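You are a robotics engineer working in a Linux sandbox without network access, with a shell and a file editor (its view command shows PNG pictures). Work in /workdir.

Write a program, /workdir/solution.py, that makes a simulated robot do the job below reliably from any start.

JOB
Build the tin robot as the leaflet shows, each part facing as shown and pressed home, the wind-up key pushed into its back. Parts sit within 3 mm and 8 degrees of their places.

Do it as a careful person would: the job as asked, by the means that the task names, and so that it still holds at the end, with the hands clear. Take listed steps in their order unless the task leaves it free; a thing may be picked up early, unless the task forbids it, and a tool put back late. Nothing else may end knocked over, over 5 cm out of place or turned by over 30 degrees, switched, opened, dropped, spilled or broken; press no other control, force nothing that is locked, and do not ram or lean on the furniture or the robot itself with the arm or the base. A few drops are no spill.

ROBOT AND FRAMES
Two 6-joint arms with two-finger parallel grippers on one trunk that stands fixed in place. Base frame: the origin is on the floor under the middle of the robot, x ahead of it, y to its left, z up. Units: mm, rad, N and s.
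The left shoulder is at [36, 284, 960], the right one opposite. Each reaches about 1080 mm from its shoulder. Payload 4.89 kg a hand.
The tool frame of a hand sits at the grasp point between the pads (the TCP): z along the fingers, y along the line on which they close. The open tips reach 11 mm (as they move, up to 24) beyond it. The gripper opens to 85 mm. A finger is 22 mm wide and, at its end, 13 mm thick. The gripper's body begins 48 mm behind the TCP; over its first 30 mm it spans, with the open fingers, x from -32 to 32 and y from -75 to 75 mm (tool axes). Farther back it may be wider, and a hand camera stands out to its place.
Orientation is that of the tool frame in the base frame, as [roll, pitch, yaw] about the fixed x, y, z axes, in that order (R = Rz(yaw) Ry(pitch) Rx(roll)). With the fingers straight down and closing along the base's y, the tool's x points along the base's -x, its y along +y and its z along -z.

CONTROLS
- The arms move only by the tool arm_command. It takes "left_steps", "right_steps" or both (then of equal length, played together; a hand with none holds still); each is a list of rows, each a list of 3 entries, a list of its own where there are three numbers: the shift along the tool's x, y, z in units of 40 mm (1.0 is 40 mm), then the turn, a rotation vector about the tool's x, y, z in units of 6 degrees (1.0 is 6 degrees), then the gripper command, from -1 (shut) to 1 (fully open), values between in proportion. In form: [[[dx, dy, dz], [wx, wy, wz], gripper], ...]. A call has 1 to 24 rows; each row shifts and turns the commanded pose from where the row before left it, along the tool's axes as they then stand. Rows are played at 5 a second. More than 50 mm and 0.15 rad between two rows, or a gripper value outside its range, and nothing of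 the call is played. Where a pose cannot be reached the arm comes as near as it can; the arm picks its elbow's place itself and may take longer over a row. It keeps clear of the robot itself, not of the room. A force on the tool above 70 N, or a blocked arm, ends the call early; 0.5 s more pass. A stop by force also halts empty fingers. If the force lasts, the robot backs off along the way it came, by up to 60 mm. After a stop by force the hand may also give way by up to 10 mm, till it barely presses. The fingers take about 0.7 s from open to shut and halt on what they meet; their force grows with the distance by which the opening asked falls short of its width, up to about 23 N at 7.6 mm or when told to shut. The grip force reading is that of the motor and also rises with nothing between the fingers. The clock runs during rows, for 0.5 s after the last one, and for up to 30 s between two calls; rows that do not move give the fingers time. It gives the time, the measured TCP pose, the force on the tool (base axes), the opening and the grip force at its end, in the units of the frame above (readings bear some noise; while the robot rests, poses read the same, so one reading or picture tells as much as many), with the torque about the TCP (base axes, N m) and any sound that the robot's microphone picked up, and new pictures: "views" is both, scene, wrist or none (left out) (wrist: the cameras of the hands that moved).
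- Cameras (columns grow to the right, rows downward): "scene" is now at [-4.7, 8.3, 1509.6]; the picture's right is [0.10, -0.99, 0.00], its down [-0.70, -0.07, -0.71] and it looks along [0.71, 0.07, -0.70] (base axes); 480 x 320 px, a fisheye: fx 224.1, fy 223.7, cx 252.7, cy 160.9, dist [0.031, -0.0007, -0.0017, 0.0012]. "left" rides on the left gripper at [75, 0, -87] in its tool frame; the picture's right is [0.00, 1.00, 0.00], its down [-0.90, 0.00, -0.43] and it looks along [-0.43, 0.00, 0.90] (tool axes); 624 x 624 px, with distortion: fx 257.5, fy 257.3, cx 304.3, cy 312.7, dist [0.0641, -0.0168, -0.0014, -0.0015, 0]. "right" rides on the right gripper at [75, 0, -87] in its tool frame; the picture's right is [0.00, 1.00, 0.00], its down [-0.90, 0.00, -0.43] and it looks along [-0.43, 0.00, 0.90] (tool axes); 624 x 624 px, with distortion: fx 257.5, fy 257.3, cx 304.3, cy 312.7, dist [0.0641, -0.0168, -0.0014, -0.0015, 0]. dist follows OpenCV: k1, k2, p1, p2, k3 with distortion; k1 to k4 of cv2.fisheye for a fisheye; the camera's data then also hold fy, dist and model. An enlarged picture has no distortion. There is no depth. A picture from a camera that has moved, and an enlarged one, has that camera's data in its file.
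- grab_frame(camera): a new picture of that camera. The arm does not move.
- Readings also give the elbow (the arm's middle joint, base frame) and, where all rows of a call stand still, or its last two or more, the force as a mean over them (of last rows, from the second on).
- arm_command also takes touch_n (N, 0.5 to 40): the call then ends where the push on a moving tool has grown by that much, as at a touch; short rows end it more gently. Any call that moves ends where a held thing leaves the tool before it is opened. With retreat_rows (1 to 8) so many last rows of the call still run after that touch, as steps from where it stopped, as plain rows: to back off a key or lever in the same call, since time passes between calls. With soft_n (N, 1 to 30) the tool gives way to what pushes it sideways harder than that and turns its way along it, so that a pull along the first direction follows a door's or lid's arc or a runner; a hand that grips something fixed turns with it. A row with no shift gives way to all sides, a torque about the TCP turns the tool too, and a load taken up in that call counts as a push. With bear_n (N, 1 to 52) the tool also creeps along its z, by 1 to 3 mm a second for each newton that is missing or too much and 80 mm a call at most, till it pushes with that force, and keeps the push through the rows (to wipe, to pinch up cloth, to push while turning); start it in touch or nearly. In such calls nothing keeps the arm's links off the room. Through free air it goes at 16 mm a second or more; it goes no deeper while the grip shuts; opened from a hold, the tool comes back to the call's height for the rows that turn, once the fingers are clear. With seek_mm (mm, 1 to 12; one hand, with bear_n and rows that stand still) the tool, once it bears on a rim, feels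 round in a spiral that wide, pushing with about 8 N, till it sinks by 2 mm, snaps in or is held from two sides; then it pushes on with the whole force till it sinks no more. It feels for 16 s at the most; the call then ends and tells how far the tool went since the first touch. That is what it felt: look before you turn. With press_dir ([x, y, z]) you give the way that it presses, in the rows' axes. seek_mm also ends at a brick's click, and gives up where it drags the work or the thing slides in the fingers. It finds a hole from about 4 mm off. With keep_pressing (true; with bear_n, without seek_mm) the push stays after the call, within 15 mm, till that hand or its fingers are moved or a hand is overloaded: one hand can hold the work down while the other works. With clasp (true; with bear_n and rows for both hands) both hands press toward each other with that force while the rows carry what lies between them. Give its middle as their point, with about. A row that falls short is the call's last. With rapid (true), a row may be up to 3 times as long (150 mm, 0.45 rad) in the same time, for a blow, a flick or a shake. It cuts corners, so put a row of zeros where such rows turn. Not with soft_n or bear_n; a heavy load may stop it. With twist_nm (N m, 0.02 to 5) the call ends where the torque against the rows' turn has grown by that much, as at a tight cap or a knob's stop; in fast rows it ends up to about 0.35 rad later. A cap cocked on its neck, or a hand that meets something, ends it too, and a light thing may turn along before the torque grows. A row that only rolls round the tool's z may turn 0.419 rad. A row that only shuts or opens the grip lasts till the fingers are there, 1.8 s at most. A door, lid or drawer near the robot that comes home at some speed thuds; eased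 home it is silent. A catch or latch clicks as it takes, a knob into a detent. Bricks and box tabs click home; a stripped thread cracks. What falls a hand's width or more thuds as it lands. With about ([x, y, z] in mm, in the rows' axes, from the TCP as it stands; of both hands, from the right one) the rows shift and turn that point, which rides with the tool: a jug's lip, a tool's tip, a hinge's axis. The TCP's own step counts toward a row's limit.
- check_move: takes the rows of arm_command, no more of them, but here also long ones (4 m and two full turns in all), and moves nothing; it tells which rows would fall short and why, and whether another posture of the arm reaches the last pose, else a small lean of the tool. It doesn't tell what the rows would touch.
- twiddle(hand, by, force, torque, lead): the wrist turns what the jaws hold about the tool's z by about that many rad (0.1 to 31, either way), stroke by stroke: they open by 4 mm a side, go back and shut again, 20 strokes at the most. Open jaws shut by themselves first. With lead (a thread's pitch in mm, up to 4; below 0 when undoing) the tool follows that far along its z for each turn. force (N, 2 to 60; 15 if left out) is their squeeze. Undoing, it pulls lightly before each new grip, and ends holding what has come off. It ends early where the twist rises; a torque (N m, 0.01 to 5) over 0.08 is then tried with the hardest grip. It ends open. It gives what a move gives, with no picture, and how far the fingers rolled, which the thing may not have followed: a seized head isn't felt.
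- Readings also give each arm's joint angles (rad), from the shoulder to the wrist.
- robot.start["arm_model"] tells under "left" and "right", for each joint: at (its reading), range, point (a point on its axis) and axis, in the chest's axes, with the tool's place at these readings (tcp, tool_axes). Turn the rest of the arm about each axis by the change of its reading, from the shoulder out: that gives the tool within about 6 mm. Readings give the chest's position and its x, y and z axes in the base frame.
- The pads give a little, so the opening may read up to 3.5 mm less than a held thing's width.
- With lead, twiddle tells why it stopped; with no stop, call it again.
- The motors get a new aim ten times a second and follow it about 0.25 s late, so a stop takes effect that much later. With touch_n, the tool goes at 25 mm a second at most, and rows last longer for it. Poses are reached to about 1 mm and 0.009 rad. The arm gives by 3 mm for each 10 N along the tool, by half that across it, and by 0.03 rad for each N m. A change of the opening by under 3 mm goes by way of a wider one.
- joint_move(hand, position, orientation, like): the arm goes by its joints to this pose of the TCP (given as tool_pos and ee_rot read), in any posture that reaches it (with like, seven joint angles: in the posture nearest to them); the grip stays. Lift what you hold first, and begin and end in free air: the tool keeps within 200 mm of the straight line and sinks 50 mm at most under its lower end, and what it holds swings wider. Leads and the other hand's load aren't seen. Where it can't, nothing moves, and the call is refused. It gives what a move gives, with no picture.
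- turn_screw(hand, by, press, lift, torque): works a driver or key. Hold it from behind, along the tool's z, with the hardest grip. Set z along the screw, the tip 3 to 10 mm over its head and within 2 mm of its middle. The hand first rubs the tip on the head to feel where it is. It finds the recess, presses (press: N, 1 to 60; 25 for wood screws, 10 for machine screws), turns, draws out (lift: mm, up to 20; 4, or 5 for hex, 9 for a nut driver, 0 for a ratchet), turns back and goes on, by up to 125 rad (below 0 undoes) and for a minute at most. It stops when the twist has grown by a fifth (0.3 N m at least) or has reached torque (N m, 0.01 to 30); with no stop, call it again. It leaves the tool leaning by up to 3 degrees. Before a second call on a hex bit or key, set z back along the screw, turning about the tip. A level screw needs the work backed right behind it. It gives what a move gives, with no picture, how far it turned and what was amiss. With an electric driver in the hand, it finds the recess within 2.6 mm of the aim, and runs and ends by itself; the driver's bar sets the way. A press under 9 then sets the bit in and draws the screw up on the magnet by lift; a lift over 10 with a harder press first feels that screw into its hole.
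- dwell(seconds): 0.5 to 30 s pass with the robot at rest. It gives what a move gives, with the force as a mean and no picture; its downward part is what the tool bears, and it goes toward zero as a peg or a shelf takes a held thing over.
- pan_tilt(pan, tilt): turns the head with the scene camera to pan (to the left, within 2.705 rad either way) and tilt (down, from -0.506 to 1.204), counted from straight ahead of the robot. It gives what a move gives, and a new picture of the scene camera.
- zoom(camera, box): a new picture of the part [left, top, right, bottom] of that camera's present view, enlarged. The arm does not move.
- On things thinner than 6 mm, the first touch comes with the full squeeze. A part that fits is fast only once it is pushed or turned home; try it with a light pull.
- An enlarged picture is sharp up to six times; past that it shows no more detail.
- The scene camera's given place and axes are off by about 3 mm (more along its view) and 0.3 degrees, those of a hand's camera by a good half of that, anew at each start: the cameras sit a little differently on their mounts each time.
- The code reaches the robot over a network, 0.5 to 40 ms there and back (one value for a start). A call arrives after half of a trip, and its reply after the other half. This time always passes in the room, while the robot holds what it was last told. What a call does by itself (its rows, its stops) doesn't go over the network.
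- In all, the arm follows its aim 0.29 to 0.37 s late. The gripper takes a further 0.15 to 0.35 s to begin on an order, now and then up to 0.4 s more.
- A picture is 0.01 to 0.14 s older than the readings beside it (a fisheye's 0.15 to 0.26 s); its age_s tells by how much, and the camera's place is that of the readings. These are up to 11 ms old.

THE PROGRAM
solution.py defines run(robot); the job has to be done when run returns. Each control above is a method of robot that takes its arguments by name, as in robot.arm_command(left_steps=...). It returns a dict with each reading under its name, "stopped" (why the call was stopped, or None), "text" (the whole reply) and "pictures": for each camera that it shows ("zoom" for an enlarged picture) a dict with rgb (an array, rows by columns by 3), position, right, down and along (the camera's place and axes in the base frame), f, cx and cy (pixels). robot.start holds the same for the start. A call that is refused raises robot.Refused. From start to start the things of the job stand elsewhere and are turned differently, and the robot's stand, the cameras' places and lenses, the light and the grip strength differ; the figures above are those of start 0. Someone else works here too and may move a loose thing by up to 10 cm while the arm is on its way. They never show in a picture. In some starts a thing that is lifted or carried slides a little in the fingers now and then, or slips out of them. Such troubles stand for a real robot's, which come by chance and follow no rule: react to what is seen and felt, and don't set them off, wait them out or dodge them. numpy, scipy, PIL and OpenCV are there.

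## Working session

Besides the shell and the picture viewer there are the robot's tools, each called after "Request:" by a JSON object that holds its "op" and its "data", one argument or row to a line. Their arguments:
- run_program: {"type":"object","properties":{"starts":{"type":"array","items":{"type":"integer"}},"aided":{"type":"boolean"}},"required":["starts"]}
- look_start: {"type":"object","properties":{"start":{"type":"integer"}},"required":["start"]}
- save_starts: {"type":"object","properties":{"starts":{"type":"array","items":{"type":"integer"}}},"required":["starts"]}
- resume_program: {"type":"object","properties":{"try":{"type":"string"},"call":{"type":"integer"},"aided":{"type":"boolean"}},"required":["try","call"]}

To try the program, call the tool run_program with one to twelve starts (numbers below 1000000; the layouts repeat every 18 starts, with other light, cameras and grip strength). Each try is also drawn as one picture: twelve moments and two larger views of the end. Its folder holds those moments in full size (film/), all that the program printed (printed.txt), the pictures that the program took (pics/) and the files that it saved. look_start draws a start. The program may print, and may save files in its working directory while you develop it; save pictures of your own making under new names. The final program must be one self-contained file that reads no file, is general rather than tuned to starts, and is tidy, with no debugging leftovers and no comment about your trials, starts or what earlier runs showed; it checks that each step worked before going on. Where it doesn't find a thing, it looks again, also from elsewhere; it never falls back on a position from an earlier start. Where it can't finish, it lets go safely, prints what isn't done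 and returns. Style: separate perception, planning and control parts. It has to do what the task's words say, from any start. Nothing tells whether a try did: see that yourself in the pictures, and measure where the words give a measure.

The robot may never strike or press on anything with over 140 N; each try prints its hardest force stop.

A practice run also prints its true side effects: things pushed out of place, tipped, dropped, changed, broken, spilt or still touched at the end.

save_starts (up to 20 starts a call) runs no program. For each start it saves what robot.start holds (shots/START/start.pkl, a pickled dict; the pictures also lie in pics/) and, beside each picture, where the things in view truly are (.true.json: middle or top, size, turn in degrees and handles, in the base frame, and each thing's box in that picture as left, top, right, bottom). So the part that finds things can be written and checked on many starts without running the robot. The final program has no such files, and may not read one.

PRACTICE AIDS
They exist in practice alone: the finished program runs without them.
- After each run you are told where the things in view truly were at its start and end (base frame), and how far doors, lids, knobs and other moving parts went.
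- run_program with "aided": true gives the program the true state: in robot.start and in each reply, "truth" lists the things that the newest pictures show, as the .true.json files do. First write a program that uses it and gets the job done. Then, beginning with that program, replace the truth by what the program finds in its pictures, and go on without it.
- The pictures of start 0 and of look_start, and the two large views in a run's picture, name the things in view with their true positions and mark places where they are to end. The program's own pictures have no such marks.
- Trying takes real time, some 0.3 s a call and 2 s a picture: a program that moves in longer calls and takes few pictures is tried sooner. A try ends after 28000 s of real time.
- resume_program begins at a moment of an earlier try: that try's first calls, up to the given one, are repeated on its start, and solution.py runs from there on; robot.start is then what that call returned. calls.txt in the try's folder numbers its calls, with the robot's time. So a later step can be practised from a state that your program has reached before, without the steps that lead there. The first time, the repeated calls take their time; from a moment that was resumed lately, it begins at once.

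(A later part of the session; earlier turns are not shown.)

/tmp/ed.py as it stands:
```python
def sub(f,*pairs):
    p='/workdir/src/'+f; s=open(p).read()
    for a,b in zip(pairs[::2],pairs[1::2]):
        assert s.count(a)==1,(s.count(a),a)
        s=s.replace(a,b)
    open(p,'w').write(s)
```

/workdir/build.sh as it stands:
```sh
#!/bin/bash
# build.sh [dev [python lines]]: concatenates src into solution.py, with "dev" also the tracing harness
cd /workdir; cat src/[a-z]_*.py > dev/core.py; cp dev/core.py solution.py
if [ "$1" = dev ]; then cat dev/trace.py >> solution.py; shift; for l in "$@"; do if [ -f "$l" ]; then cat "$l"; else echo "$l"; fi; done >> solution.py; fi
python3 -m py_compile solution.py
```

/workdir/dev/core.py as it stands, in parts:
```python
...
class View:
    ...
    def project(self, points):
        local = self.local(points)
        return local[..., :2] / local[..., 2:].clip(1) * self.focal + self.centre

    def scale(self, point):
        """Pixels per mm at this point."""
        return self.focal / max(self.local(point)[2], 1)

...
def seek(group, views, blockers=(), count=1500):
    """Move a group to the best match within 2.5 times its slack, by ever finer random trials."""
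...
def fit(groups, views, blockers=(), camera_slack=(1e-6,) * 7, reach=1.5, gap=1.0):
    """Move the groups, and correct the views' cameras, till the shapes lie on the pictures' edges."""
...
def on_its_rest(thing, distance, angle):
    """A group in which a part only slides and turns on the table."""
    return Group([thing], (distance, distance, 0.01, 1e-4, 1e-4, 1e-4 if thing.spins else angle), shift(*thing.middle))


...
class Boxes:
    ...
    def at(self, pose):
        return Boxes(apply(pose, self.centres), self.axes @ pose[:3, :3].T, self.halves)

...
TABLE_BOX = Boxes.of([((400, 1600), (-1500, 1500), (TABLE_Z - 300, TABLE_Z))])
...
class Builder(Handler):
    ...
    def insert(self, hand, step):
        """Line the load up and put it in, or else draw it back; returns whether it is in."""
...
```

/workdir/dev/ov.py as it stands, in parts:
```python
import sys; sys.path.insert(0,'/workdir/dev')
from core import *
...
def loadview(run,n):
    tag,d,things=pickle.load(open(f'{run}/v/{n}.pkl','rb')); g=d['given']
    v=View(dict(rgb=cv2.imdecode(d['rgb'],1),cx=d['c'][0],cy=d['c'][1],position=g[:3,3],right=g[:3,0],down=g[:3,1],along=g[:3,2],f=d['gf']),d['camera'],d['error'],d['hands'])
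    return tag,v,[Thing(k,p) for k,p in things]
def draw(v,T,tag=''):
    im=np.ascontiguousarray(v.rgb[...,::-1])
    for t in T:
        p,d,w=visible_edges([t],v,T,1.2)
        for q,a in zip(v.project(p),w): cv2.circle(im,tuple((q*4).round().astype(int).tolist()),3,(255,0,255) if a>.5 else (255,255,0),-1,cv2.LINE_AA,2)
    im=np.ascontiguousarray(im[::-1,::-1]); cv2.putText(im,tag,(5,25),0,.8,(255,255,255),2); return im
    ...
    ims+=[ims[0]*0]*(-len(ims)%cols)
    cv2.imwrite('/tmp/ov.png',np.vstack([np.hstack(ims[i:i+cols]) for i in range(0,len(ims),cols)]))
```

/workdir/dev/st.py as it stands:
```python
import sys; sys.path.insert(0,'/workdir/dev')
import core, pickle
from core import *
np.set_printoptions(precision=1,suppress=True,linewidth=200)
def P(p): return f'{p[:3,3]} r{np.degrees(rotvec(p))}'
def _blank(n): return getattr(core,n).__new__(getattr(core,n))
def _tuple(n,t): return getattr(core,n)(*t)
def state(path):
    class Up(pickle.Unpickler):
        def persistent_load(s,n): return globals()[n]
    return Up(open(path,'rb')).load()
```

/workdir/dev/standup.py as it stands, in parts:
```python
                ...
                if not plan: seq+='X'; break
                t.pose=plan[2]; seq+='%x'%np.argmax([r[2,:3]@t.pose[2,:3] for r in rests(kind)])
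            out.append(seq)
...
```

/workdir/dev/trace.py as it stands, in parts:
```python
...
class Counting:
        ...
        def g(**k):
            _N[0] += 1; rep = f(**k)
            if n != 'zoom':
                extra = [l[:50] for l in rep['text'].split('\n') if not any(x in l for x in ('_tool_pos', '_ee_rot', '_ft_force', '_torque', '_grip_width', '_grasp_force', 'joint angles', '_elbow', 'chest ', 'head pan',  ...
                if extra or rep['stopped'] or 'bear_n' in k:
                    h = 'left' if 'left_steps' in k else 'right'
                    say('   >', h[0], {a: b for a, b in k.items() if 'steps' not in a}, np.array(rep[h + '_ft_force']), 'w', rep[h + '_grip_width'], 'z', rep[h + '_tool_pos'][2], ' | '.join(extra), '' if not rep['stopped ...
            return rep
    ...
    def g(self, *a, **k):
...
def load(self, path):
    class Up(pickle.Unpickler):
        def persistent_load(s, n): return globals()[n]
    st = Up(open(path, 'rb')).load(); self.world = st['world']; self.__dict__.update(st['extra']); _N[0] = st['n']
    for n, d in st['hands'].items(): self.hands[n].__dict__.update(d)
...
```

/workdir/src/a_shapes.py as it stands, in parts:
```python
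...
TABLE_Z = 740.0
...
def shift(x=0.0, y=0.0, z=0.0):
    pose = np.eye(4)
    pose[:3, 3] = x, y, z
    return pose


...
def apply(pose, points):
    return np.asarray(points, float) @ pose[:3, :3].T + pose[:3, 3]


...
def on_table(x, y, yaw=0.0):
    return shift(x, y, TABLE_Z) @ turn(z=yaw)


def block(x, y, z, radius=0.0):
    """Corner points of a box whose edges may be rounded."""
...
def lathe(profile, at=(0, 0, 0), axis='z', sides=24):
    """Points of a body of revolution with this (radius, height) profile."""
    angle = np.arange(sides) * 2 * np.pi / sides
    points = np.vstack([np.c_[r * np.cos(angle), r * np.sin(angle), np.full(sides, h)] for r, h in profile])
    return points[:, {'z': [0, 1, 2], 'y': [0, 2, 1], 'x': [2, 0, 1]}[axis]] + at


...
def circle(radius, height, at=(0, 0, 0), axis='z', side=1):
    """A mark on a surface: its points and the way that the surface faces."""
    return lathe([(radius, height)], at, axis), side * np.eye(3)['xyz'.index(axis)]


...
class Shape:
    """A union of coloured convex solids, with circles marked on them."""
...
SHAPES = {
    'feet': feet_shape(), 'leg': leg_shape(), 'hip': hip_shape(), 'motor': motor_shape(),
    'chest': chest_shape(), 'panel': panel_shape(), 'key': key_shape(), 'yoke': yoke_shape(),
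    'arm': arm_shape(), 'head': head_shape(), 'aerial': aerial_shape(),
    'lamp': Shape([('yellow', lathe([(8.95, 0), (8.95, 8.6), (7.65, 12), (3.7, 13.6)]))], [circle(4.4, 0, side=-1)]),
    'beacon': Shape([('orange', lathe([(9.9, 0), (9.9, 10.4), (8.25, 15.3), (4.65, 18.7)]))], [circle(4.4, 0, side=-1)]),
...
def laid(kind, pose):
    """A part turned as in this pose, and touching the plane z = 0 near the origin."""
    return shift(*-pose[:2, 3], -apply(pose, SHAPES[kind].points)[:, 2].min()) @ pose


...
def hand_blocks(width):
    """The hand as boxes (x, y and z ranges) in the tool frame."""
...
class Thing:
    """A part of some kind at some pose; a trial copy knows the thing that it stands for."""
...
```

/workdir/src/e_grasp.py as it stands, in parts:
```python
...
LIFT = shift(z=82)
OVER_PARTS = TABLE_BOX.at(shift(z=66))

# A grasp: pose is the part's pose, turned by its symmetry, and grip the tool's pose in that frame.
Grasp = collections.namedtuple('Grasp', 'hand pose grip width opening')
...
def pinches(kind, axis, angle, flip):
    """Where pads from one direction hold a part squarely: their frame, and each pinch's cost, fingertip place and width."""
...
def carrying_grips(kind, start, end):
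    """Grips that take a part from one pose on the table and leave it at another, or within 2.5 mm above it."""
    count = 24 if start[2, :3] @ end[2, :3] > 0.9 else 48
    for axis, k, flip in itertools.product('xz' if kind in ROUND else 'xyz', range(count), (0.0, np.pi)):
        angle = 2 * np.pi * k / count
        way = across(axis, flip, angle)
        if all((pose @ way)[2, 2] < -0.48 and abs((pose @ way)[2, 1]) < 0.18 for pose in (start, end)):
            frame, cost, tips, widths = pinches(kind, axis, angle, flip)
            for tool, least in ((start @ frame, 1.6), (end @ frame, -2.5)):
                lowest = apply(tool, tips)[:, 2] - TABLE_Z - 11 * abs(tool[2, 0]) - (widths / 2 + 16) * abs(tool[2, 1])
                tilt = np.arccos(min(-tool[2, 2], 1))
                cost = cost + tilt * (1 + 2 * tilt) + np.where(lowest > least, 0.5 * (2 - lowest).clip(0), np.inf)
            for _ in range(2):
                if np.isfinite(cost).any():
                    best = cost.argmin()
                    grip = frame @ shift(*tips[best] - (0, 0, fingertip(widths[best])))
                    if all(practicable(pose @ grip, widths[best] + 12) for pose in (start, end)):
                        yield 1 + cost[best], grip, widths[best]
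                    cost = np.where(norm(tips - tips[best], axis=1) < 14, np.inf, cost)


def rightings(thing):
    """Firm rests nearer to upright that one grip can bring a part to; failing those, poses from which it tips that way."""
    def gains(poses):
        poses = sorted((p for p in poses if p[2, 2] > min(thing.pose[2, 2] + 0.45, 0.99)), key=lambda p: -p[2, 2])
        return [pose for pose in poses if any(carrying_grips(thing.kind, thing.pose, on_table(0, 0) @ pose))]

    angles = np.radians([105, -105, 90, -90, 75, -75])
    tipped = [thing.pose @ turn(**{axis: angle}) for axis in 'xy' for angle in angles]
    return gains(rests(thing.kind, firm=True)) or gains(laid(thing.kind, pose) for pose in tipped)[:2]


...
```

```bash
cd /workdir; grep -v "  fit \|== state\|   > \|calib\|badge\| find \[" runs/030_start8/trace.txt | cut -c1-190
```

```text
[72 c33] found hip 633.5,222.2,84; key 708.5,-92.8,179; beacon 855.5,-268.6,102; collar 628.3,-58.4,-148; feet 928.7,41.1,-88; arm 785.1,-172.9,174; panel 887.1,-356.1,107; motor 670.8,-347.
[72 c33] READY aerial
[84 c37]    shut 12.5
[84 c37]   took aerial 714.0,67.4,157 left w 12.5 (12.0) tilt 0 [0.5 0.  0.4] r[0. 0. 0.]
[91 c40] DROPPED aerial
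[128 c64]   ident ['aerial'] [27, 28, 29, 30] aerial 861.2,98.9,5 up[0. 1. 0.] 0.41 5s
[128 c64] found aerial 861.2,98.9,5 up[0. 1. 0.] 
[146 c69]    shut 37.1
[146 c69]   took aerial 861.4,99.0,5 up[0. 1. 0.] left w 37.1 (37.2) tilt 0 [-0.5  0.  -0.2] r[0. 0. 0.]
[146 c69]   put aerial 740.0,360.0,-85 up[0. 1. 0.] tilt 0
[172 c79]    shut 12.2
[172 c79]   took aerial 739.4,361.1,-85 up[0. 1. 0.] left w 12.2 (12.0) tilt 38 [-0.5  0.   0.1] r[ 0.  0. -0.]
[172 c79]   put aerial 740.0,360.0,-45 tilt 53
[203 c93]   ident ['aerial'] [35, 36, 37, 38] aerial 740.2,361.0,-49 0.44 5s
[203 c93] READY aerial
[203 c93] READY aerial
[218 c97]    shut 12.6
[218 c97]   took aerial 740.6,361.0,131 left w 12.6 (12.0) tilt 0 [0.  0.  0.4] r[0. 0. 0.]
[224 c100] DROPPED aerial
[262 c124]   ident ['aerial'] [48, 49, 50, 51] aerial 751.5,342.1,72 up[ 0.  1. -0.] 0.4 5s
[262 c124] found aerial 751.5,342.1,72 up[ 0.  1. -0.] 
[278 c128]    shut 11.9
[278 c128]   took aerial 751.9,342.2,72 up[ 0.  1. -0.] left w 11.9 (12.0) tilt 0 [0.5 0.  0.5] r[0. 0. 0.]
[278 c128]   put aerial 740.0,390.0,162 up[ 0.  1. -0.] tilt 0
[300 c137]    shut 12.2
[300 c137]   took aerial 738.0,392.3,161 up[ 0.  1. -0.] left w 12.2 (12.0) tilt 60 [ 0.4 -0.  -1. ] r[0. 0. 0.]
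[300 c137]   put aerial 740.0,390.0,90 tilt 30
[332 c151]   ident ['aerial'] [56, 57, 58, 59] aerial 740.1,390.0,-55 0.46 5s
[332 c151] READY aerial
[332 c151] READY panel
[347 c156]    shut 40.0
[347 c156]   took panel 886.7,-355.8,107 right w 40.0 (40.2) tilt 1 [-0.8  0.   0.5] r[0. 0. 0.]
[354 c159] DROPPED panel
[397 c183]   ident ['panel'] [69, 70, 71, 72] panel 822.6,-335.2,-162 0.36 14s
[397 c183] found panel 822.6,-335.2,-162 
[397 c183] READY panel
[397 c183] READY aerial
[420 c187]    shut 12.2
[420 c187]   took aerial 740.4,390.2,155 left w 12.2 (12.0) tilt 0 [0.6 0.  0.6] r[0. 0. 0.]
[426 c190] DROPPED aerial
[464 c214]   ident ['aerial'] [82, 83, 84, 85] aerial 723.1,322.7,156 up[ 0.  1. -0.] 0.32 5s
[464 c214] found aerial 723.1,322.7,156 up[ 0.  1. -0.] 
[482 c219]    shut 36.8
[482 c219]   took aerial 723.2,322.7,157 up[ 0.  1. -0.] left w 36.8 (37.2) tilt 0 [-0.   0.   0.9] r[0. 0. 0.]
[482 c219]   put aerial 740.0,390.0,156 up[ 0.  1. -0.] tilt 0
[504 c228]    shut 12.0
[504 c228]   took aerial 739.6,390.7,156 up[0. 1. 0.] left w 12.0 (12.0) tilt 60 [ 0.3 -0.   0.1] r[0. 0. 0.]
[504 c228]   put aerial 740.0,390.0,90 tilt 30
[535 c242]   ident ['aerial'] [90, 91, 92, 93] aerial 738.6,390.3,-55 0.46 6s
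[535 c242] READY aerial
[535 c242] READY key
[555 c248]    shut 37.7
[555 c248]   took key 709.5,-92.9,180 left w 37.7 (38.8) tilt 0 [0.4 0.  0.8] r[0. 0. 0.]
[555 c248] TROUBLE in go the left hand has no free way
[557 c249]   put key 680.0,300.0,44 tilt 0
[592 c270] found  
[592 c270] READY key
[609 c275]    shut 37.6
[609 c275]   took key 679.6,300.1,44 left w 37.6 (38.8) tilt 0 [0.2 0.  0.8] r[0. 0. 0.]
[614 c278] DROPPED key
[656 c302]   ident ['key'] [113, 114, 115, 116] key 637.6,391.8,25 0.37 14s
[656 c302] found key 637.6,391.8,25 
[656 c302] READY key
[656 c302] READY panel
[682 c308]    shut 39.9
[682 c308]   took panel 822.6,-335.3,-162 right w 39.9 (40.2) tilt 0 [-0.8  0.  -0. ] r[0. 0. 0.]
[689 c311] DROPPED panel
[732 c335]   ident ['panel'] [126, 127, 128, 129] panel 860.6,-471.8,34 up[-0.  1. -0.] 0.4 13s
[732 c335] found panel 860.6,-471.8,34 up[-0.  1. -0.] 
[759 c340]    shut 41.9
[759 c340]   took panel 860.4,-471.9,34 up[-0.  1. -0.] right w 41.9 (42.1) tilt 1 [-0.1  0.   0.7] r[0. 0. 0.]
[759 c340]   put panel 770.0,-480.0,-11 up[-0.  1. -0.] tilt 1
[766 c342]   SLIP panel w 0.0 [ 769.6 -480.4  788.3]
[766 c342] TROUBLE in put_down the panel slipped
[806 c366]   ident ['panel'] [139, 140, 141, 142] panel 726.0,-464.6,-18 up[-0.  1. -0.] 0.43 13s
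[806 c366] found panel 726.0,-464.6,-18 up[-0.  1. -0.] 
[830 c371]    shut 47.9
[830 c371]   took panel 725.6,-464.5,-18 up[-0.  1. -0.] right w 47.9 (48.0) tilt 46 [ 0.3  0.  -0. ] r[0. 0. 0.]
[830 c371]   put panel 740.0,-450.0,90 tilt 45
[863 c386]   ident ['panel'] [145, 146, 147, 148] panel 741.3,-449.9,-90 up[-0. -0. -1.] 0.39 14s
[890 c391]    shut 48.3
[890 c391]   took panel 741.4,-450.1,-90 up[-0. -0. -1.] right w 48.3 (48.0) tilt 38 [-0.2  0.   0.6] r[0. 0. 0.]
[890 c391]   put panel 740.0,-450.0,-135 up[-0.  1. -0.] tilt 51
[914 c402]    shut 48.0
[914 c402]   took panel 738.5,-449.0,-135 up[ 0.  1. -0.] right w 48.0 (48.0) tilt 32 [-0.5  0.   0.4] r[-0.  0. -0.]
[914 c402]   put panel 740.0,-450.0,180 tilt 60
[917 c403]   SLIP panel w 0.0 [ 720.6 -431.9  866.9]
[917 c403] TROUBLE in go the panel slipped
[954 c426]   ident ['panel'] [160, 161, 162, 163] panel 745.5,-458.1,45 up[ 0.  1. -0.] 0.46 13s
[954 c426] found panel 745.5,-458.1,45 up[ 0.  1. -0.] 
[980 c432]    shut 47.9
[980 c432]   took panel 745.6,-458.3,46 up[ 0.  1. -0.] right w 47.9 (48.0) tilt 46 [-0.1  0.   0.6] r[0. 0. 0.]
[980 c432]   put panel 740.0,-450.0,90 tilt 45
[1013 c447]   ident ['panel'] [166, 167, 168, 169] panel 740.9,-450.1,-90 up[-0.  0. -1.] 0.4 14s
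[1040 c452]    shut 48.3
[1040 c452]   took panel 741.2,-450.2,-91 up[-0.  0. -1.] right w 48.3 (48.0) tilt 37 [0.3 0.  0.6] r[0. 0. 0.]
[1040 c452]   put panel 740.0,-450.0,-135 up[-0.  1. -0.] tilt 51
[1065 c463]    shut 48.1
[1065 c463]   took panel 739.1,-448.3,-135 up[ 0.  1. -0.] right w 48.1 (48.0) tilt 31 [-0.5  0.   0.1] r[-0.  0. -0.]
[1065 c463]   put panel 740.0,-450.0,180 tilt 60
[1100 c478]   ident ['panel'] [174, 175, 176, 177] panel 740.0,-447.7,180 0.38 13s
[1100 c478] READY panel
[1124 c483]    shut 56.9
[1124 c483]   took hip 633.5,222.5,84 left w 56.9 (57.0) tilt 30 [ 0.7  0.  -0.2] r[0. 0. 0.]
[1124 c483]   put hip 800.0,450.0,45 tilt 30
[1138 c488] READY hip
[1147 c493]    shut 56.9
[1147 c493]   took hip 800.5,450.3,45 left w 56.9 (57.0) tilt 0 [0.1 0.  0.4] r[0. 0. 0.]
[1153 c496] DROPPED hip
[1197 c520]   ident ['hip'] [189, 190, 191, 192] hip 833.7,407.7,-105 up[-0. -0. -1.] 0.28 18s
[1197 c520] found hip 833.7,407.7,-105 up[-0. -0. -1.] 
[1233 c527]    shut 53.8
[1233 c527]   took hip 833.3,408.5,-105 up[-0.  0. -1.] left w 53.8 (53.8) tilt 60 [-0.1  0.  -0.3] r[0. 0. 0.]
[1233 c527]   put hip 890.0,-150.0,-15 up[-1.  -0.   0.3] tilt 45
[1285 c554]   ident ['hip'] [202, 203, 204] hip 936.8,-163.0,164 up[ 0. -0. -1.] 0.32 13s
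[1285 c554] found hip 936.8,-163.0,164 up[ 0. -0. -1.] 
[1316 c560]    shut 56.9
[1316 c560]   took hip 936.7,-162.8,164 up[ 0. -0. -1.] right w 56.9 (57.0) tilt 53 [-0.3  0.  -0.1] r[0. 0. 0.]
[1316 c560]   put hip 890.0,-150.0,164 up[ 1.  -0.   0.3] tilt 53
[1321 c561]   SLIP hip w 0.0 [ 903.1 -152.6  900.6]
[1321 c561] TROUBLE in go the hip slipped
[1352 c580]   ident ['hip'] [214, 215] hip 971.3,128.7,-40 0.3 9s
[1364 c582] found hip 971.0,128.8,-40 
[1375 c587]    shut 56.8
[1375 c587]   took hip 970.3,129.3,-40 left w 56.8 (57.0) tilt 30 [-0.4  0.  -0.1] r[0. 0. 0.]
[1375 c587]   put hip 800.0,450.0,-45 tilt 30
[1389 c592] READY hip
[1389 c592] READY collar
[1402 c597]    shut 28.0
[1402 c597]   took collar 629.1,-58.3,-28 left w 28.0 (28.1) tilt 0 [-0.4  0.   0.3] r[0. 0. 0.]
[1409 c600] DROPPED collar
[1446 c624]   ident ['collar'] [228, 229, 230, 231] collar 626.5,-118.3,140 0.42 7s
[1446 c624] found collar 626.5,-118.3,140 
[1446 c624] READY collar
[1446 c624] READY lamp
[1468 c629]    shut 17.9
[1468 c629]   took lamp 727.3,-160.7,-128 left w 17.9 (17.9) tilt 0 [-0.4  0.   0.2] r[0. 0. 0.]
[1475 c632] DROPPED lamp
[1514 c656]   ident ['lamp'] [241, 242, 243, 244] lamp 753.5,-152.8,137 up[0. 1. 0.] 0.24 6s
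[1514 c656] found lamp 753.5,-152.8,137 up[0. 1. 0.] 
[1531 c659] TROUBLE in take the lamp is not where it should be
[1569 c682]   ident ['lamp'] [254, 255, 256, 257] lamp 753.1,-153.6,140 up[-0. -0. -1.] 0.24 6s
[1569 c682] found lamp 753.1,-153.6,140 up[-0. -0. -1.] 
[1588 c686]    shut 17.8
[1588 c686]   took lamp 753.9,-153.5,-100 up[ 0. -0. -1.] right w 17.8 (17.9) tilt 30 [-0.5  0.  -1.2] r[ 0. -0.  0.]
[1588 c686]   put lamp 710.0,-150.0,45 up[-0.  1.  0.] tilt 60
[1620 c699]    shut 17.3
[1620 c699]   took lamp 710.5,-149.3,45 up[0. 1. 0.] right w 17.3 (17.9) tilt 53 [0.1 0.  0.2] r[-0.  0.  0.]
[1620 c699]   put lamp 710.0,-150.0,90 tilt 38
[1651 c713]   ident ['lamp'] [262, 263, 264, 265] lamp 709.9,-149.4,49 0.47 6s
[1651 c713] READY lamp
[1651 c713] READY leg
[1666 c718]    shut 28.5
[1666 c718]   took leg 711.2,199.0,-4 left w 28.5 (30.0) tilt 0 [-0.2  0.  -0.2] r[0. 0. 0.]
[1673 c721] DROPPED leg
```

```bash
cd /workdir; cat > dev/crop.py <<'EOF'
import sys; sys.path.insert(0,'/workdir/dev')
from ov import *
run,idx=sys.argv[1],eval(sys.argv[2]); cols=int(sys.argv[3]); size=int(sys.argv[4]); rad=float(sys.argv[5])
ims=[]
for n in idx:
    tag,v,T=loadview(run,abs(n)); c=v.project(T[0].middle); h=int(rad*v.scale(T[0].middle)); im=draw(v,T if n>=0 else [])[::-1,::-1]
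    im=cv2.getRectSubPix(np.ascontiguousarray(im),(2*h,2*h),tuple(c.tolist()))[::-1,::-1]
    im=np.ascontiguousarray(cv2.resize(im,(size,size),interpolation=cv2.INTER_CUBIC)); cv2.putText(im,str(n),(5,25),0,.8,(255,255,255),2); ims.append(im)
ims+=[ims[0]*0]*(-len(ims)%cols)
cv2.imwrite('/tmp/ov.png',np.vstack([np.hstack(ims[i:i+cols]) for i in range(0,len(ims),cols)]))
EOF
python3 dev/crop.py runs/030_start8 "[-254,-255,-256,-257,254,255,256,257,241,242,243,244]" 4 330 20; grep "\[241, 242\|\[254, 255" runs/030_start8/trace.txt | grep fit | cut -c1-130 | awk 'NR%2==0'
```

```text
[1514 c656]   fit search [241, 242, 243, 244] lamp 0.34/329 [-0.1 -0.1 -0. ] r[ 0.   0.  -2.6]
[1514 c656]   fit search [241, 242, 243, 244] lamp 0.37/305 [-0.8 -0.9 -1.5] r[13.3  0.9  2.7]
[1514 c656]   fit search [241, 242, 243, 244] lamp 0.23/229 [ 0.5 -0.1 -0. ] r[ 0. -0.  0.]
[1514 c656]   fit search [241, 242, 243, 244] lamp 0.54/311 [-0.1  0.3  5.6] r[-0.7 -0.9 -5. ]
[1514 c656]   fit search [241, 242, 243, 244] lamp 0.28/345 [ 0.1 -0.1  0. ] r[ 0.  -0.   1.4]
[1514 c656]   fit search [241, 242, 243, 244] lamp 0.28/365 [0.2 0.3 0.3] r[ 1.7 -4.6  5.7]
[1514 c656]   fit search [241, 242, 243, 244] lamp 0.26/326 [ 0.3 -0.1  0. ] r[-0.  -0.   1.6]
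[1514 c656]   fit search [241, 242, 243, 244] lamp 0.37/321 [ 0.3 -0.4  1.6] r[ 6.3  1.2 -0.6]
[1514 c656]   fit search [241, 242, 243, 244] lamp 0.30/329 [-0.  -0.1 -0. ] r[ 0.  -0.  -2.7]
[1514 c656]   fit search [241, 242, 243, 244] lamp 0.34/341 [0.4 0.5 1.5] r[-5.  -5.7  0.1]
[1514 c656]   fit search [241, 242, 243, 244] lamp 0.29/387 [ 0.1  0.  -0. ] r[-0.  0.  0.]
[1514 c656]   fit search [241, 242, 243, 244] lamp 0.62/388 [-0.2  0.2  1.5] r[-0.   0.2 -6.9]
[1569 c682]   fit search [254, 255, 256, 257] lamp 0.24/229 [ 0.2 -0.1 -0. ] r[-0. -0.  0.]
[1569 c682]   fit search [254, 255, 256, 257] lamp 0.49/309 [0.9 1.  5.4] r[-0.6  0.7  2. ]
[1569 c682]   fit search [254, 255, 256, 257] lamp 0.23/368 [-0.2 -0.1 -0. ] r[ 0.  -0.   1.7]
[1569 c682]   fit search [254, 255, 256, 257] lamp 0.34/365 [-0.5  0.5  1.1] r[ 8.2 -5.9 14. ]
[1569 c682]   fit search [254, 255, 256, 257] lamp 0.24/332 [-0.2  0.   0. ] r[ 0.   0.  -0.9]
[1569 c682]   fit search [254, 255, 256, 257] lamp 0.33/363 [0.1 0.6 1.1] r[ -1.7   7.4 -12.4]
[1569 c682]   fit search [254, 255, 256, 257] lamp 0.29/368 [ 0.1 -0.2 -0. ] r[0.  0.  2.2]
[1569 c682]   fit search [254, 255, 256, 257] lamp 0.31/374 [ 0.4 -0.2  0.7] r[-9.4 -3.   4.1]
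[1569 c682]   fit search [254, 255, 256, 257] lamp 0.23/338 [0.  0.1 0. ] r[-0.  -0.   0.8]
[1569 c682]   fit search [254, 255, 256, 257] lamp 0.33/318 [ 0.1 -0.6 -0.1] r[20.5 -0.3 19.1]
[1569 c682]   fit search [254, 255, 256, 257] lamp 0.30/388 [0.3 0.3 0. ] r[-0. -0.  0.]
[1569 c682]   fit search [254, 255, 256, 257] lamp 0.57/389 [0.1 0.2 1.4] r[-0.2  0.  -3. ]
```

View /tmp/ov.png

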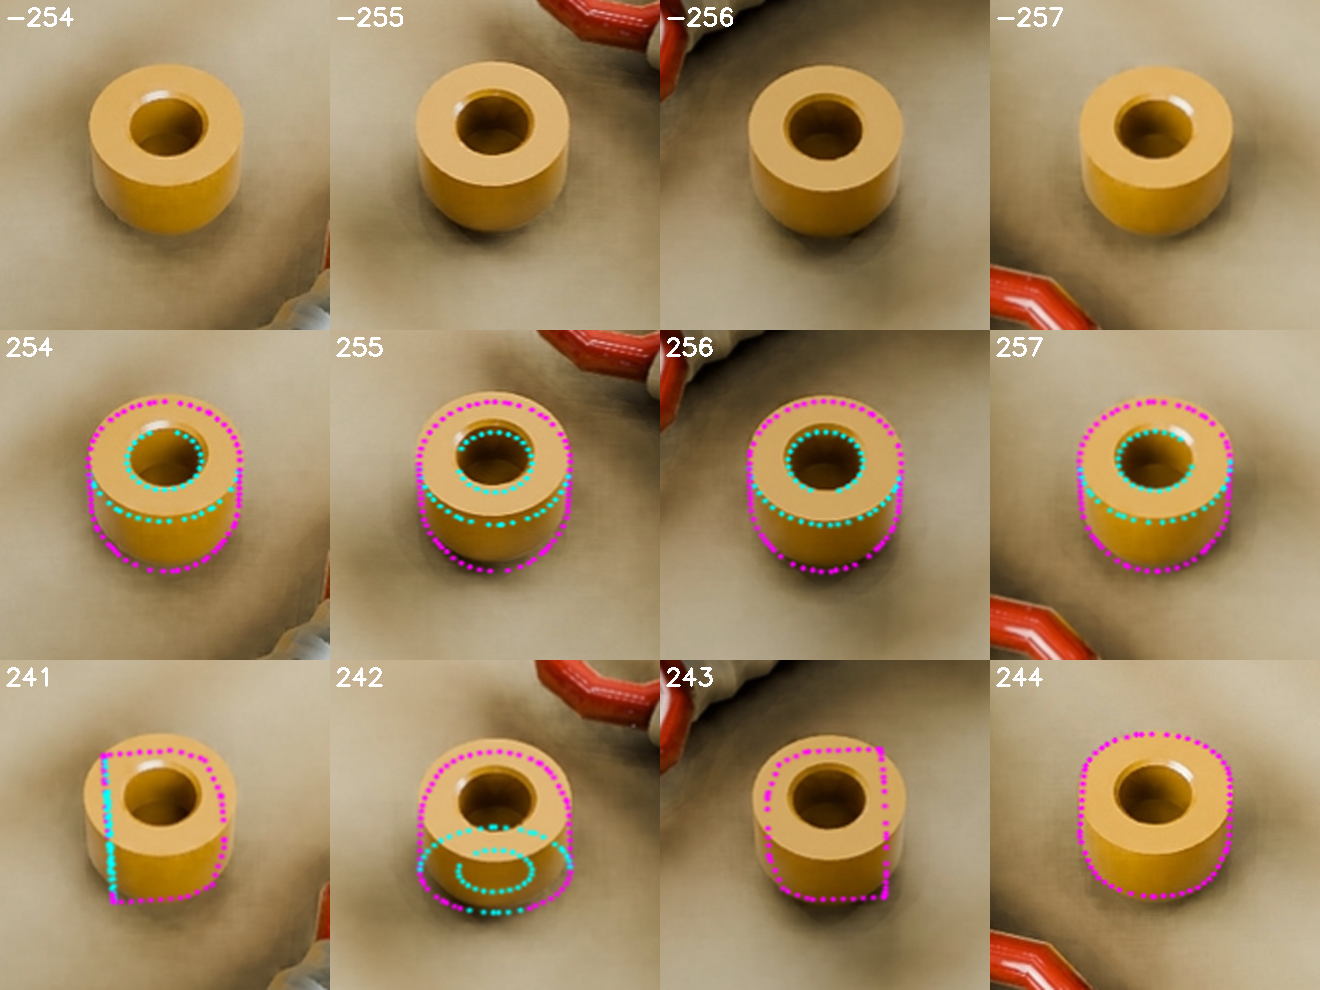

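```bash
cd /workdir; cat > /tmp/t5.py <<'EOF'
import sys; sys.path.insert(0,'/workdir/dev')
from st import *
from ov import loadview
run='runs/030_start8'
def score(kind,prof,sets,col):
    core.SHAPES[kind]=Shape([(col,lathe(prof))],[circle(4.4,0,side=-1)]); out=[]
    for run,idx in sets:
        L=[loadview(run,n) for n in idx]; V=[l[1] for l in L]; p=L[0][2][0].pose
        t=Thing(kind,on_table(*p[:2,3])@laid(kind,p)); g=on_its_rest(t,1.5,.04); seek(g,V); fit([g],V,reach=.9); fit([g],V,reach=.5); out.append(round(g.share,2))
    return out
sets=[('runs/030_start8',range(254,258)),('runs/030_start8',range(262,266)),('runs/029_start7',range(78,82)),('runs/029_start7',range(94,98)),('runs/029_start8',range(88,92))]
for prof in ([(8.95,8.6),(7.65,12),(3.7,13.6)],[(8.95,8.6),(7.65,12),(3.7,15)],[(8.95,8.6),(7.65,12),(4.5,14),(0.5,15)],[(8.95,8),(8.2,11),(6.3,13.2),(3.4,14.5),(0.5,15)],[(8.95,9),(8.2,11.4),(6.3,13.3),(3.4,14.6),(0.5,15)],[(8.95,6),(8.3,9.4),(6.3,12.4),(3.4,14.3),(0.5,15)],[(8.95,7.5),(8.3,10.4),(6.3,12.8),(3.4,14.4),(0.5,15)]):
    print(prof,score('lamp',[(8.95,0)]+prof,sets,'yellow'))
sets=[('runs/029_start8',range(358,362)),('runs/029_start8',range(213,215))]
for prof in ([(9.9,10.4),(8.25,15.3),(4.65,18.7)],[(9.9,10),(9.15,13.8),(7,17),(3.8,19.2),(0.5,20)],[(9.9,10),(9.15,13.5),(7,16.4),(3.8,18.3),(0.5,19)]):
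    print(prof,score('beacon',[(9.9,0)]+prof,sets,'orange'))
EOF
python3 /tmp/t5.py; python3 dev/crop.py runs/029_start7 "[-94,-95,-96,-97,94,95,96,97]" 4 330 20; grep -h -A12 '"toe lamp"\|"head beacon"' shots/0/pics/*scene.true.json | tr -d ' \n' | cut -c1-600
```

```text
[(8.95, 8.6), (7.65, 12), (3.7, 13.6)] [np.float64(0.3), np.float64(0.54), np.float64(0.63), np.float64(0.49), np.float64(0.61)]
[(8.95, 8.6), (7.65, 12), (3.7, 15)] [np.float64(0.58), np.float64(0.54), np.float64(0.62), np.float64(0.45), np.float64(0.62)]
[(8.95, 8.6), (7.65, 12), (4.5, 14), (0.5, 15)] [np.float64(0.58), np.float64(0.55), np.float64(0.62), np.float64(0.5), np.float64(0.61)]
[(8.95, 8), (8.2, 11), (6.3, 13.2), (3.4, 14.5), (0.5, 15)] [np.float64(0.58), np.float64(0.53), np.float64(0.6), np.float64(0.5), np.float64(0.6)]
[(8.95, 9), (8.2, 11.4), (6.3, 13.3), (3.4, 14.6), (0.5, 15)] [np.float64(0.56), np.float64(0.58), np.float64(0.61), np.float64(0.47), np.float64(0.6)]
[(8.95, 6), (8.3, 9.4), (6.3, 12.4), (3.4, 14.3), (0.5, 15)] [np.float64(0.45), np.float64(0.37), np.float64(0.37), np.float64(0.53), np.float64(0.37)]
[(8.95, 7.5), (8.3, 10.4), (6.3, 12.8), (3.4, 14.4), (0.5, 15)] [np.float64(0.56), np.float64(0.47), np.float64(0.52), np.float64(0.53), np.float64(0.52)]
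[(9.9, 10.4), (8.25, 15.3), (4.65, 18.7)] [np.float64(0.58), np.float64(0.61)]
[(9.9, 10), (9.15, 13.8), (7, 17), (3.8, 19.2), (0.5, 20)] [np.float64(0.61), np.float64(0.59)]
[(9.9, 10), (9.15, 13.5), (7, 16.4), (3.8, 18.3), (0.5, 19)] [np.float64(0.54), np.float64(0.59)]
{"time_s":0.0,"things":[{"name":"robotfootunit","centre":[818.0,-50.0,781.0],"size":[82.0,76.0,82.0],"yaw":47.0,"tilt":0,"foot_top_z":[740.0,822.0],"box":[269,142,292,163]},{"name":"ribbedleg","centre":[708.0,6.0,767.0],"size":[30.0,29.0,54.0],"yaw":41.0,"tilt":0,"foot_top_z":[740.0,794.0],"box":[264,161,272,174]},{"name":"ribbedleg","centre":[702.0,-110.0,767.0],"size":[30.0,29.0,54.0],"yaw":178.0,"tilt":0,"foot_top_z":[740.0,794.0],"box":[289,163,298,176]},{"name":"clockworkmotor","centre":[674.0,-205.0,762.0],"size":[40.0,28.0,44.0],"yaw":41.0,"tilt":0,"foot_top_z":[740.0,784.0],"box":[307,
```

View /tmp/ov.png

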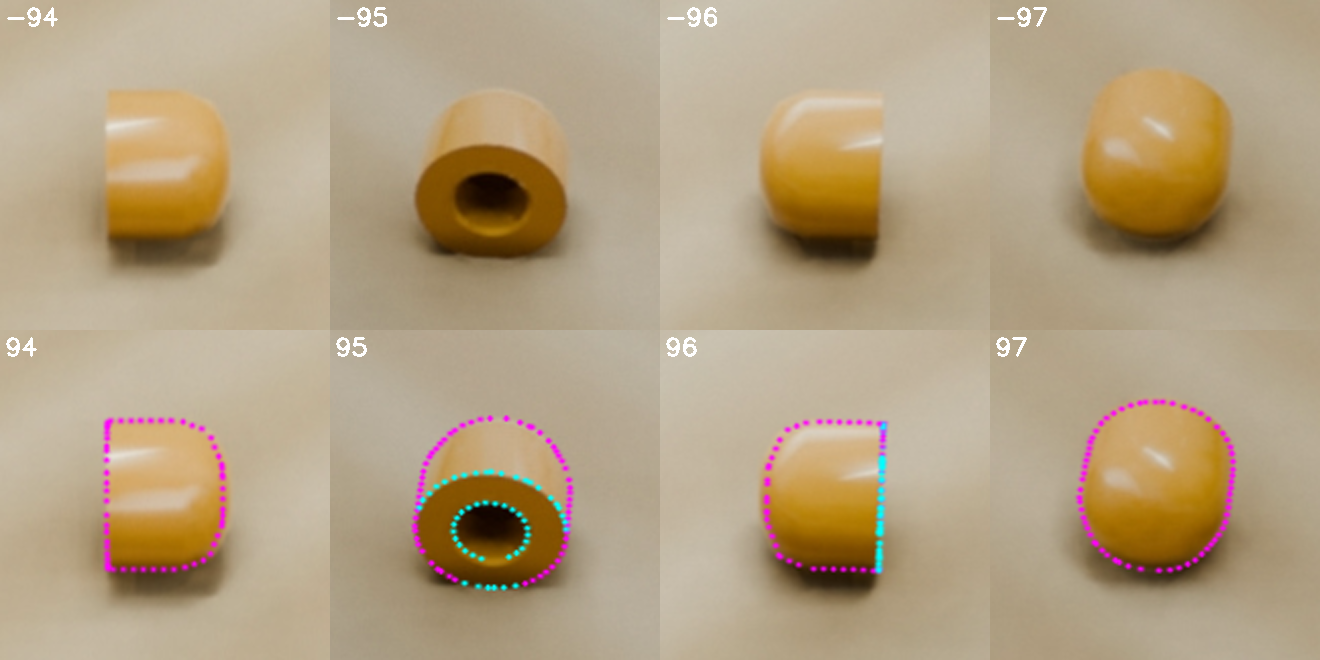

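```bash
cd /workdir; python3 - <<'EOF'
import sys,json,glob; sys.path.insert(0,'/workdir/dev')
from st import *
S={}
for f in glob.glob('shots/*/pics/*.true.json'):
    for t in json.load(open(f))['things']: S.setdefault(t['name'],set()).add((tuple(t['size']),t['foot_top_z'][1]-740))
for k,v in S.items():
    if len(v)<4: print(k,v)
for k,s in SHAPES.items(): print(k,s.high-s.low)
EOF
```

```text
robot foot unit {((82.0, 76.0, 82.0), 82.0)}
ribbed leg {((30.0, 29.0, 54.0), 54.0)}
clockwork motor {((40.0, 28.0, 44.0), 44.0)}
dial panel {((48.0, 14.0, 42.0), 42.0)}
wind-up key {((37.0, 68.0, 14.0), 14.0)}
neck collar {((27.0, 27.0, 9.0), 9.0)}
toe lamp {((18.0, 18.0, 14.0), 14.0)}
hip block {((78.0, 57.0, 24.0), 24.0)}
chest shell {((70.0, 57.0, 62.0), 62.0)}
shoulder yoke {((128.0, 50.0, 51.0), 51.0)}
claw arm {((27.0, 80.0, 24.0), 24.0)}
robot head {((52.0, 40.0, 43.0), 43.0)}
aerial {((12.0, 12.0, 37.0), 37.0)}
head beacon {((20.0, 20.0, 19.0), 19.0)}
feet [81.2 75.  82. ]
leg [30. 30. 54.]
hip [77.8 57.  24. ]
motor [39.8 27.8 46.3]
chest [70.  56.5 62. ]
panel [48.  14.6 42.1]
key [38.8 68.9 13.9]
yoke [128.2  50.1  50.6]
arm [26.9 79.1 24. ]
head [54.8 40.8 42.9]
aerial [12.  12.  37.2]
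lamp [17.9 17.9 13.6]
beacon [19.8 19.8 18.7]
collar [28.1 28.1  9. ]
```

```bash
cd /workdir; cat > /tmp/e5.py <<'EOF'
import sys; sys.path.insert(0,'/workdir/dev')
from ed import sub
sub('a_shapes.py','(3.7, 13.6)','(3.4, 14.6)','(4.65, 18.7)','(4, 19.3)')
sub('e_grasp.py','[2, 2] < -0.48 and','[2, 2] < -0.2 and')
sub('e_grasp.py','''    angles = np.radians([105, -105, 90, -90, 75, -75])
''','''    angles = np.radians([135, 120, 105, 90, 75])
''','''for axis in 'xy' for angle in angles]''','''for axis in 'xy' for angle in (*angles, *-angles)]''','''for pose in tipped)[:2]''','''for pose in tipped)[:4]''')
EOF
python3 /tmp/e5.py; ./build.sh; sed -i "s/seq+='%x'%np.argmax(\[r\[2,:3\]@t.pose\[2,:3\] for r in rests(kind)\])/seq+=('%x'%np.argmax([r[2,:3]@t.pose[2,:3] for r in rests(kind)]) if t.resting else '(%.1f)'%t.pose[2,2]); t.pose=t.pose if t.resting or t.pose[2,2]<.4 else on_table(*t.middle[:2],1.)/" dev/standup.py; (timeout 560 python3 dev/standup.py feet hip key lamp beacon > /tmp/s1.txt 2>&1 &) ; time timeout 560 python3 dev/standup.py yoke arm aerial head > /tmp/s2.txt 2>&1; sleep 1; cat /tmp/s1.txt /tmp/s2.txt | cut -c1-220
```

```text
feet 1 [-0.98, -0.0, -0.21] ['0', '0', '0', '0', '10']
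feet 2 [0.98, -0.0, -0.21] ['0', '0', '0', '0', '20']
feet 3 [0.0, -0.93, -0.38] ['0', '0', '0', '0', 'X']
feet 4 [-0.71, 0.52, -0.48] ['X', 'X', 'X', 'X', 'X']
feet 5 [0.71, 0.52, -0.48] ['X', 'X', 'X', 'X', 'X']
feet 6 [-0.0, 0.86, -0.51] ['(1.0)', '(1.0)', '(1.0)', '(1.0)', 'X']
hip 1 [0.0, -1.0, 0.0] ['0', '0', '0', '0', '10']
hip 2 [0.0, 1.0, 0.0] ['0', '0', '0', '0', '20']
hip 3 [1.0, -0.0, 0.0] ['0', '0', '0', '0', '30']
hip 4 [-1.0, -0.0, 0.0] ['0', '0', '0', '0', '40']
hip 5 [0.0, -0.0, -1.0] ['(0.3)0', '(0.3)0', '(0.3)0', '(0.3)0', '(0.3)0']
key 1 [0.96, 0.28, 0.0] ['X', 'X', 'X', 'X', 'X']
key 2 [-0.96, 0.28, 0.0] ['X', 'X', 'X', 'X', 'X']
key 3 [0.0, -1.0, 0.0] ['0', '0', '0', '0', '30']
lamp 1 [-0.0, 1.0, 0.0] ['0', '0', '0', '0', '10']
lamp 2 [-0.0, 0.94, -0.35] ['(0.9)', '(0.9)', '(0.9)', '(0.9)', '2(0.9)']
lamp 3 [-0.0, 0.53, -0.85] ['10', '10', '10', '10', '2(0.9)']
lamp 4 [-0.0, 0.0, -1.0] ['10', '10', '10', '10', '10']
beacon 1 [-0.0, 1.0, 0.0] ['0', '0', '0', '0', '10']
beacon 2 [-0.0, 0.95, -0.32] ['(0.9)', '(0.9)', '(0.9)', '(0.9)', 'X']
beacon 3 [-0.0, 0.69, -0.73] ['10', '10', '10', '10', '10']
beacon 4 [-0.0, 0.0, -1.0] ['10', '10', '10', '10', '10']
yoke 1 [0.0, 0.9, 0.45] ['0', '0', '0', '0', '0']
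yoke 2 [0.0, -0.9, 0.43] ['0', '0', '0', '0', '0']
yoke 3 [0.0, -0.72, -0.69] ['20', '20', '20', '20', 'X']
yoke 4 [0.0, 0.71, -0.7] ['10', '10', '10', '10', 'X']
yoke 5 [0.52, -0.0, -0.85] ['(0.9)', '(0.9)', '(0.9)', '(0.9)', '5(0.9)']
yoke 6 [-0.52, -0.0, -0.85] ['(0.9)', '(0.9)', '(0.9)', '(0.9)', '6(0.9)']
yoke 7 [0.0, 0.0, -1.0] ['(0.7)', '(0.7)', '(0.5)', '(0.7)', '(0.7)']
arm 1 [0.93, -0.01, 0.37] ['0', '0', '0', '0', '10']
arm 2 [-0.93, -0.01, 0.37] ['0', '0', '0', '0', '0']
arm 3 [1.0, -0.04, 0.0] ['0', '0', '0', '0', '10']
arm 4 [-1.0, -0.04, 0.0] ['0', '0', '0', '0', '20']
arm 5 [0.0, -1.0, 0.0] ['0', '0', '0', '0', '50']
arm 6 [0.0, 0.24, -0.97] ['50', '650', '650', '50', '650']
aerial 1 [-0.0, 1.0, 0.0] ['0', '0', '0', '0', '10']
head 1 [-0.0, 1.0, 0.08] ['0', '0', '0', '0', '10']
head 2 [0.0, -1.0, 0.0] ['0', '0', '0', '0', '20']
head 3 [1.0, -0.0, 0.0] ['0', '0', '0', '0', '30']
head 4 [-1.0, -0.0, 0.0] ['0', '0', '0', '0', '40']
head 5 [0.0, 0.44, -0.9] ['10', '10', '10', '10', '510']
head 6 [0.0, -0.44, -0.9] ['20', '20', '20', '20', '620']
head 7 [0.0, -0.0, -1.0] ['10', '20', '20', '10', '40']
real	1m23.536s
user	1m21.801s
sys	0m0.809s
```

```bash
cd /workdir; cat > /tmp/e6.py <<'EOF'
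import sys; sys.path.insert(0,'/workdir/dev')
from ed import sub
sub('e_grasp.py','''            frame, cost, tips, widths = pinches(kind, axis, angle, flip)
            for tool, least in ((start @ frame, 1.6), (end @ frame, -2.5)):
                lowest = apply(tool, tips)[:, 2] - TABLE_Z - 11 * abs(tool[2, 0]) - (widths / 2 + 16) * abs(tool[2, 1])
                tilt = np.arccos(min(-tool[2, 2], 1))
                cost = cost + tilt * (1 + 2 * tilt) + np.where(lowest > least, 0.5 * (2 - lowest).clip(0), np.inf)
''','''            frame, cost, tips, widths = pinches(kind, axis, angle, flip)
            for tool, least in ((start @ frame, 1.6), (end @ frame, -2.5)):
                height, tilt = apply(tool, tips)[:, 2] - TABLE_Z, np.arccos(min(-tool[2, 2], 1))
                lowest = height - 11 * abs(tool[2, 0]) - (widths / 2 + 16) * abs(tool[2, 1])
                clear = (lowest > least) & (height + 20 * np.cos(tilt) + (HAND_BODY @ tool[2, :3]).min() > 12)
                cost = cost + tilt * (1 + 2 * tilt) + np.where(clear, 0.5 * (2 - lowest).clip(0), np.inf)
''')
sub('e_grasp.py','''OVER_PARTS = TABLE_BOX.at(shift(z=66))
''','''OVER_PARTS = TABLE_BOX.at(shift(z=66))
HAND_BODY = np.vstack([block(*spans) for spans in hand_blocks(0)[:4]])
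''')
EOF
python3 /tmp/e6.py; ./build.sh;  (timeout 560 python3 dev/standup.py feet hip key lamp beacon > /tmp/s1.txt 2>&1 &) ; time timeout 560 python3 dev/standup.py yoke arm aerial head > /tmp/s2.txt 2>&1; sleep 1; cat /tmp/s1.txt /tmp/s2.txt | cut -c1-220 | grep -v "'0', '0', '0', '0'"
```

```text
feet 4 [-0.71, 0.52, -0.48] ['X', 'X', 'X', 'X', 'X']
feet 5 [0.71, 0.52, -0.48] ['X', 'X', 'X', 'X', 'X']
hip 5 [0.0, -0.0, -1.0] ['(0.5)', '(0.5)', '(0.5)', '(0.5)', '(0.5)']
key 1 [0.96, 0.28, 0.0] ['X', 'X', 'X', 'X', 'X']
key 2 [-0.96, 0.28, 0.0] ['X', 'X', 'X', 'X', 'X']
lamp 2 [-0.0, 0.94, -0.35] ['(0.9)', '(0.9)', '(0.9)', '(0.9)', '2(0.9)']
lamp 3 [-0.0, 0.53, -0.85] ['10', '10', '10', '10', '2(0.9)']
lamp 4 [-0.0, 0.0, -1.0] ['10', '10', '10', '10', '10']
beacon 2 [-0.0, 0.95, -0.32] ['(0.9)', '(0.9)', '(0.9)', '(0.9)', 'X']
beacon 3 [-0.0, 0.69, -0.73] ['10', '10', '10', '10', '10']
beacon 4 [-0.0, 0.0, -1.0] ['10', '10', '10', '10', '10']
yoke 3 [0.0, -0.72, -0.69] ['20', '20', '20', '20', 'X']
yoke 4 [0.0, 0.71, -0.7] ['10', '10', '10', '10', 'X']
yoke 5 [0.52, -0.0, -0.85] ['(1.0)', '(1.0)', '(1.0)', '(0.9)', '5(1.0)']
yoke 6 [-0.52, -0.0, -0.85] ['(1.0)', '(1.0)', '(1.0)', '(0.9)', '6(1.0)']
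yoke 7 [0.0, 0.0, -1.0] ['(0.7)', '(0.7)', '(0.5)', '(0.7)', '(0.7)']
arm 6 [0.0, 0.24, -0.97] ['50', '650', '650', '50', '650']
head 5 [0.0, 0.44, -0.9] ['10', '10', '10', '10', '510']
head 6 [0.0, -0.44, -0.9] ['20', '20', '20', '10', '20']
head 7 [0.0, -0.0, -1.0] ['10', '20', '20', '10', '40']
real	0m59.727s
user	0m58.344s
sys	0m0.855s
```

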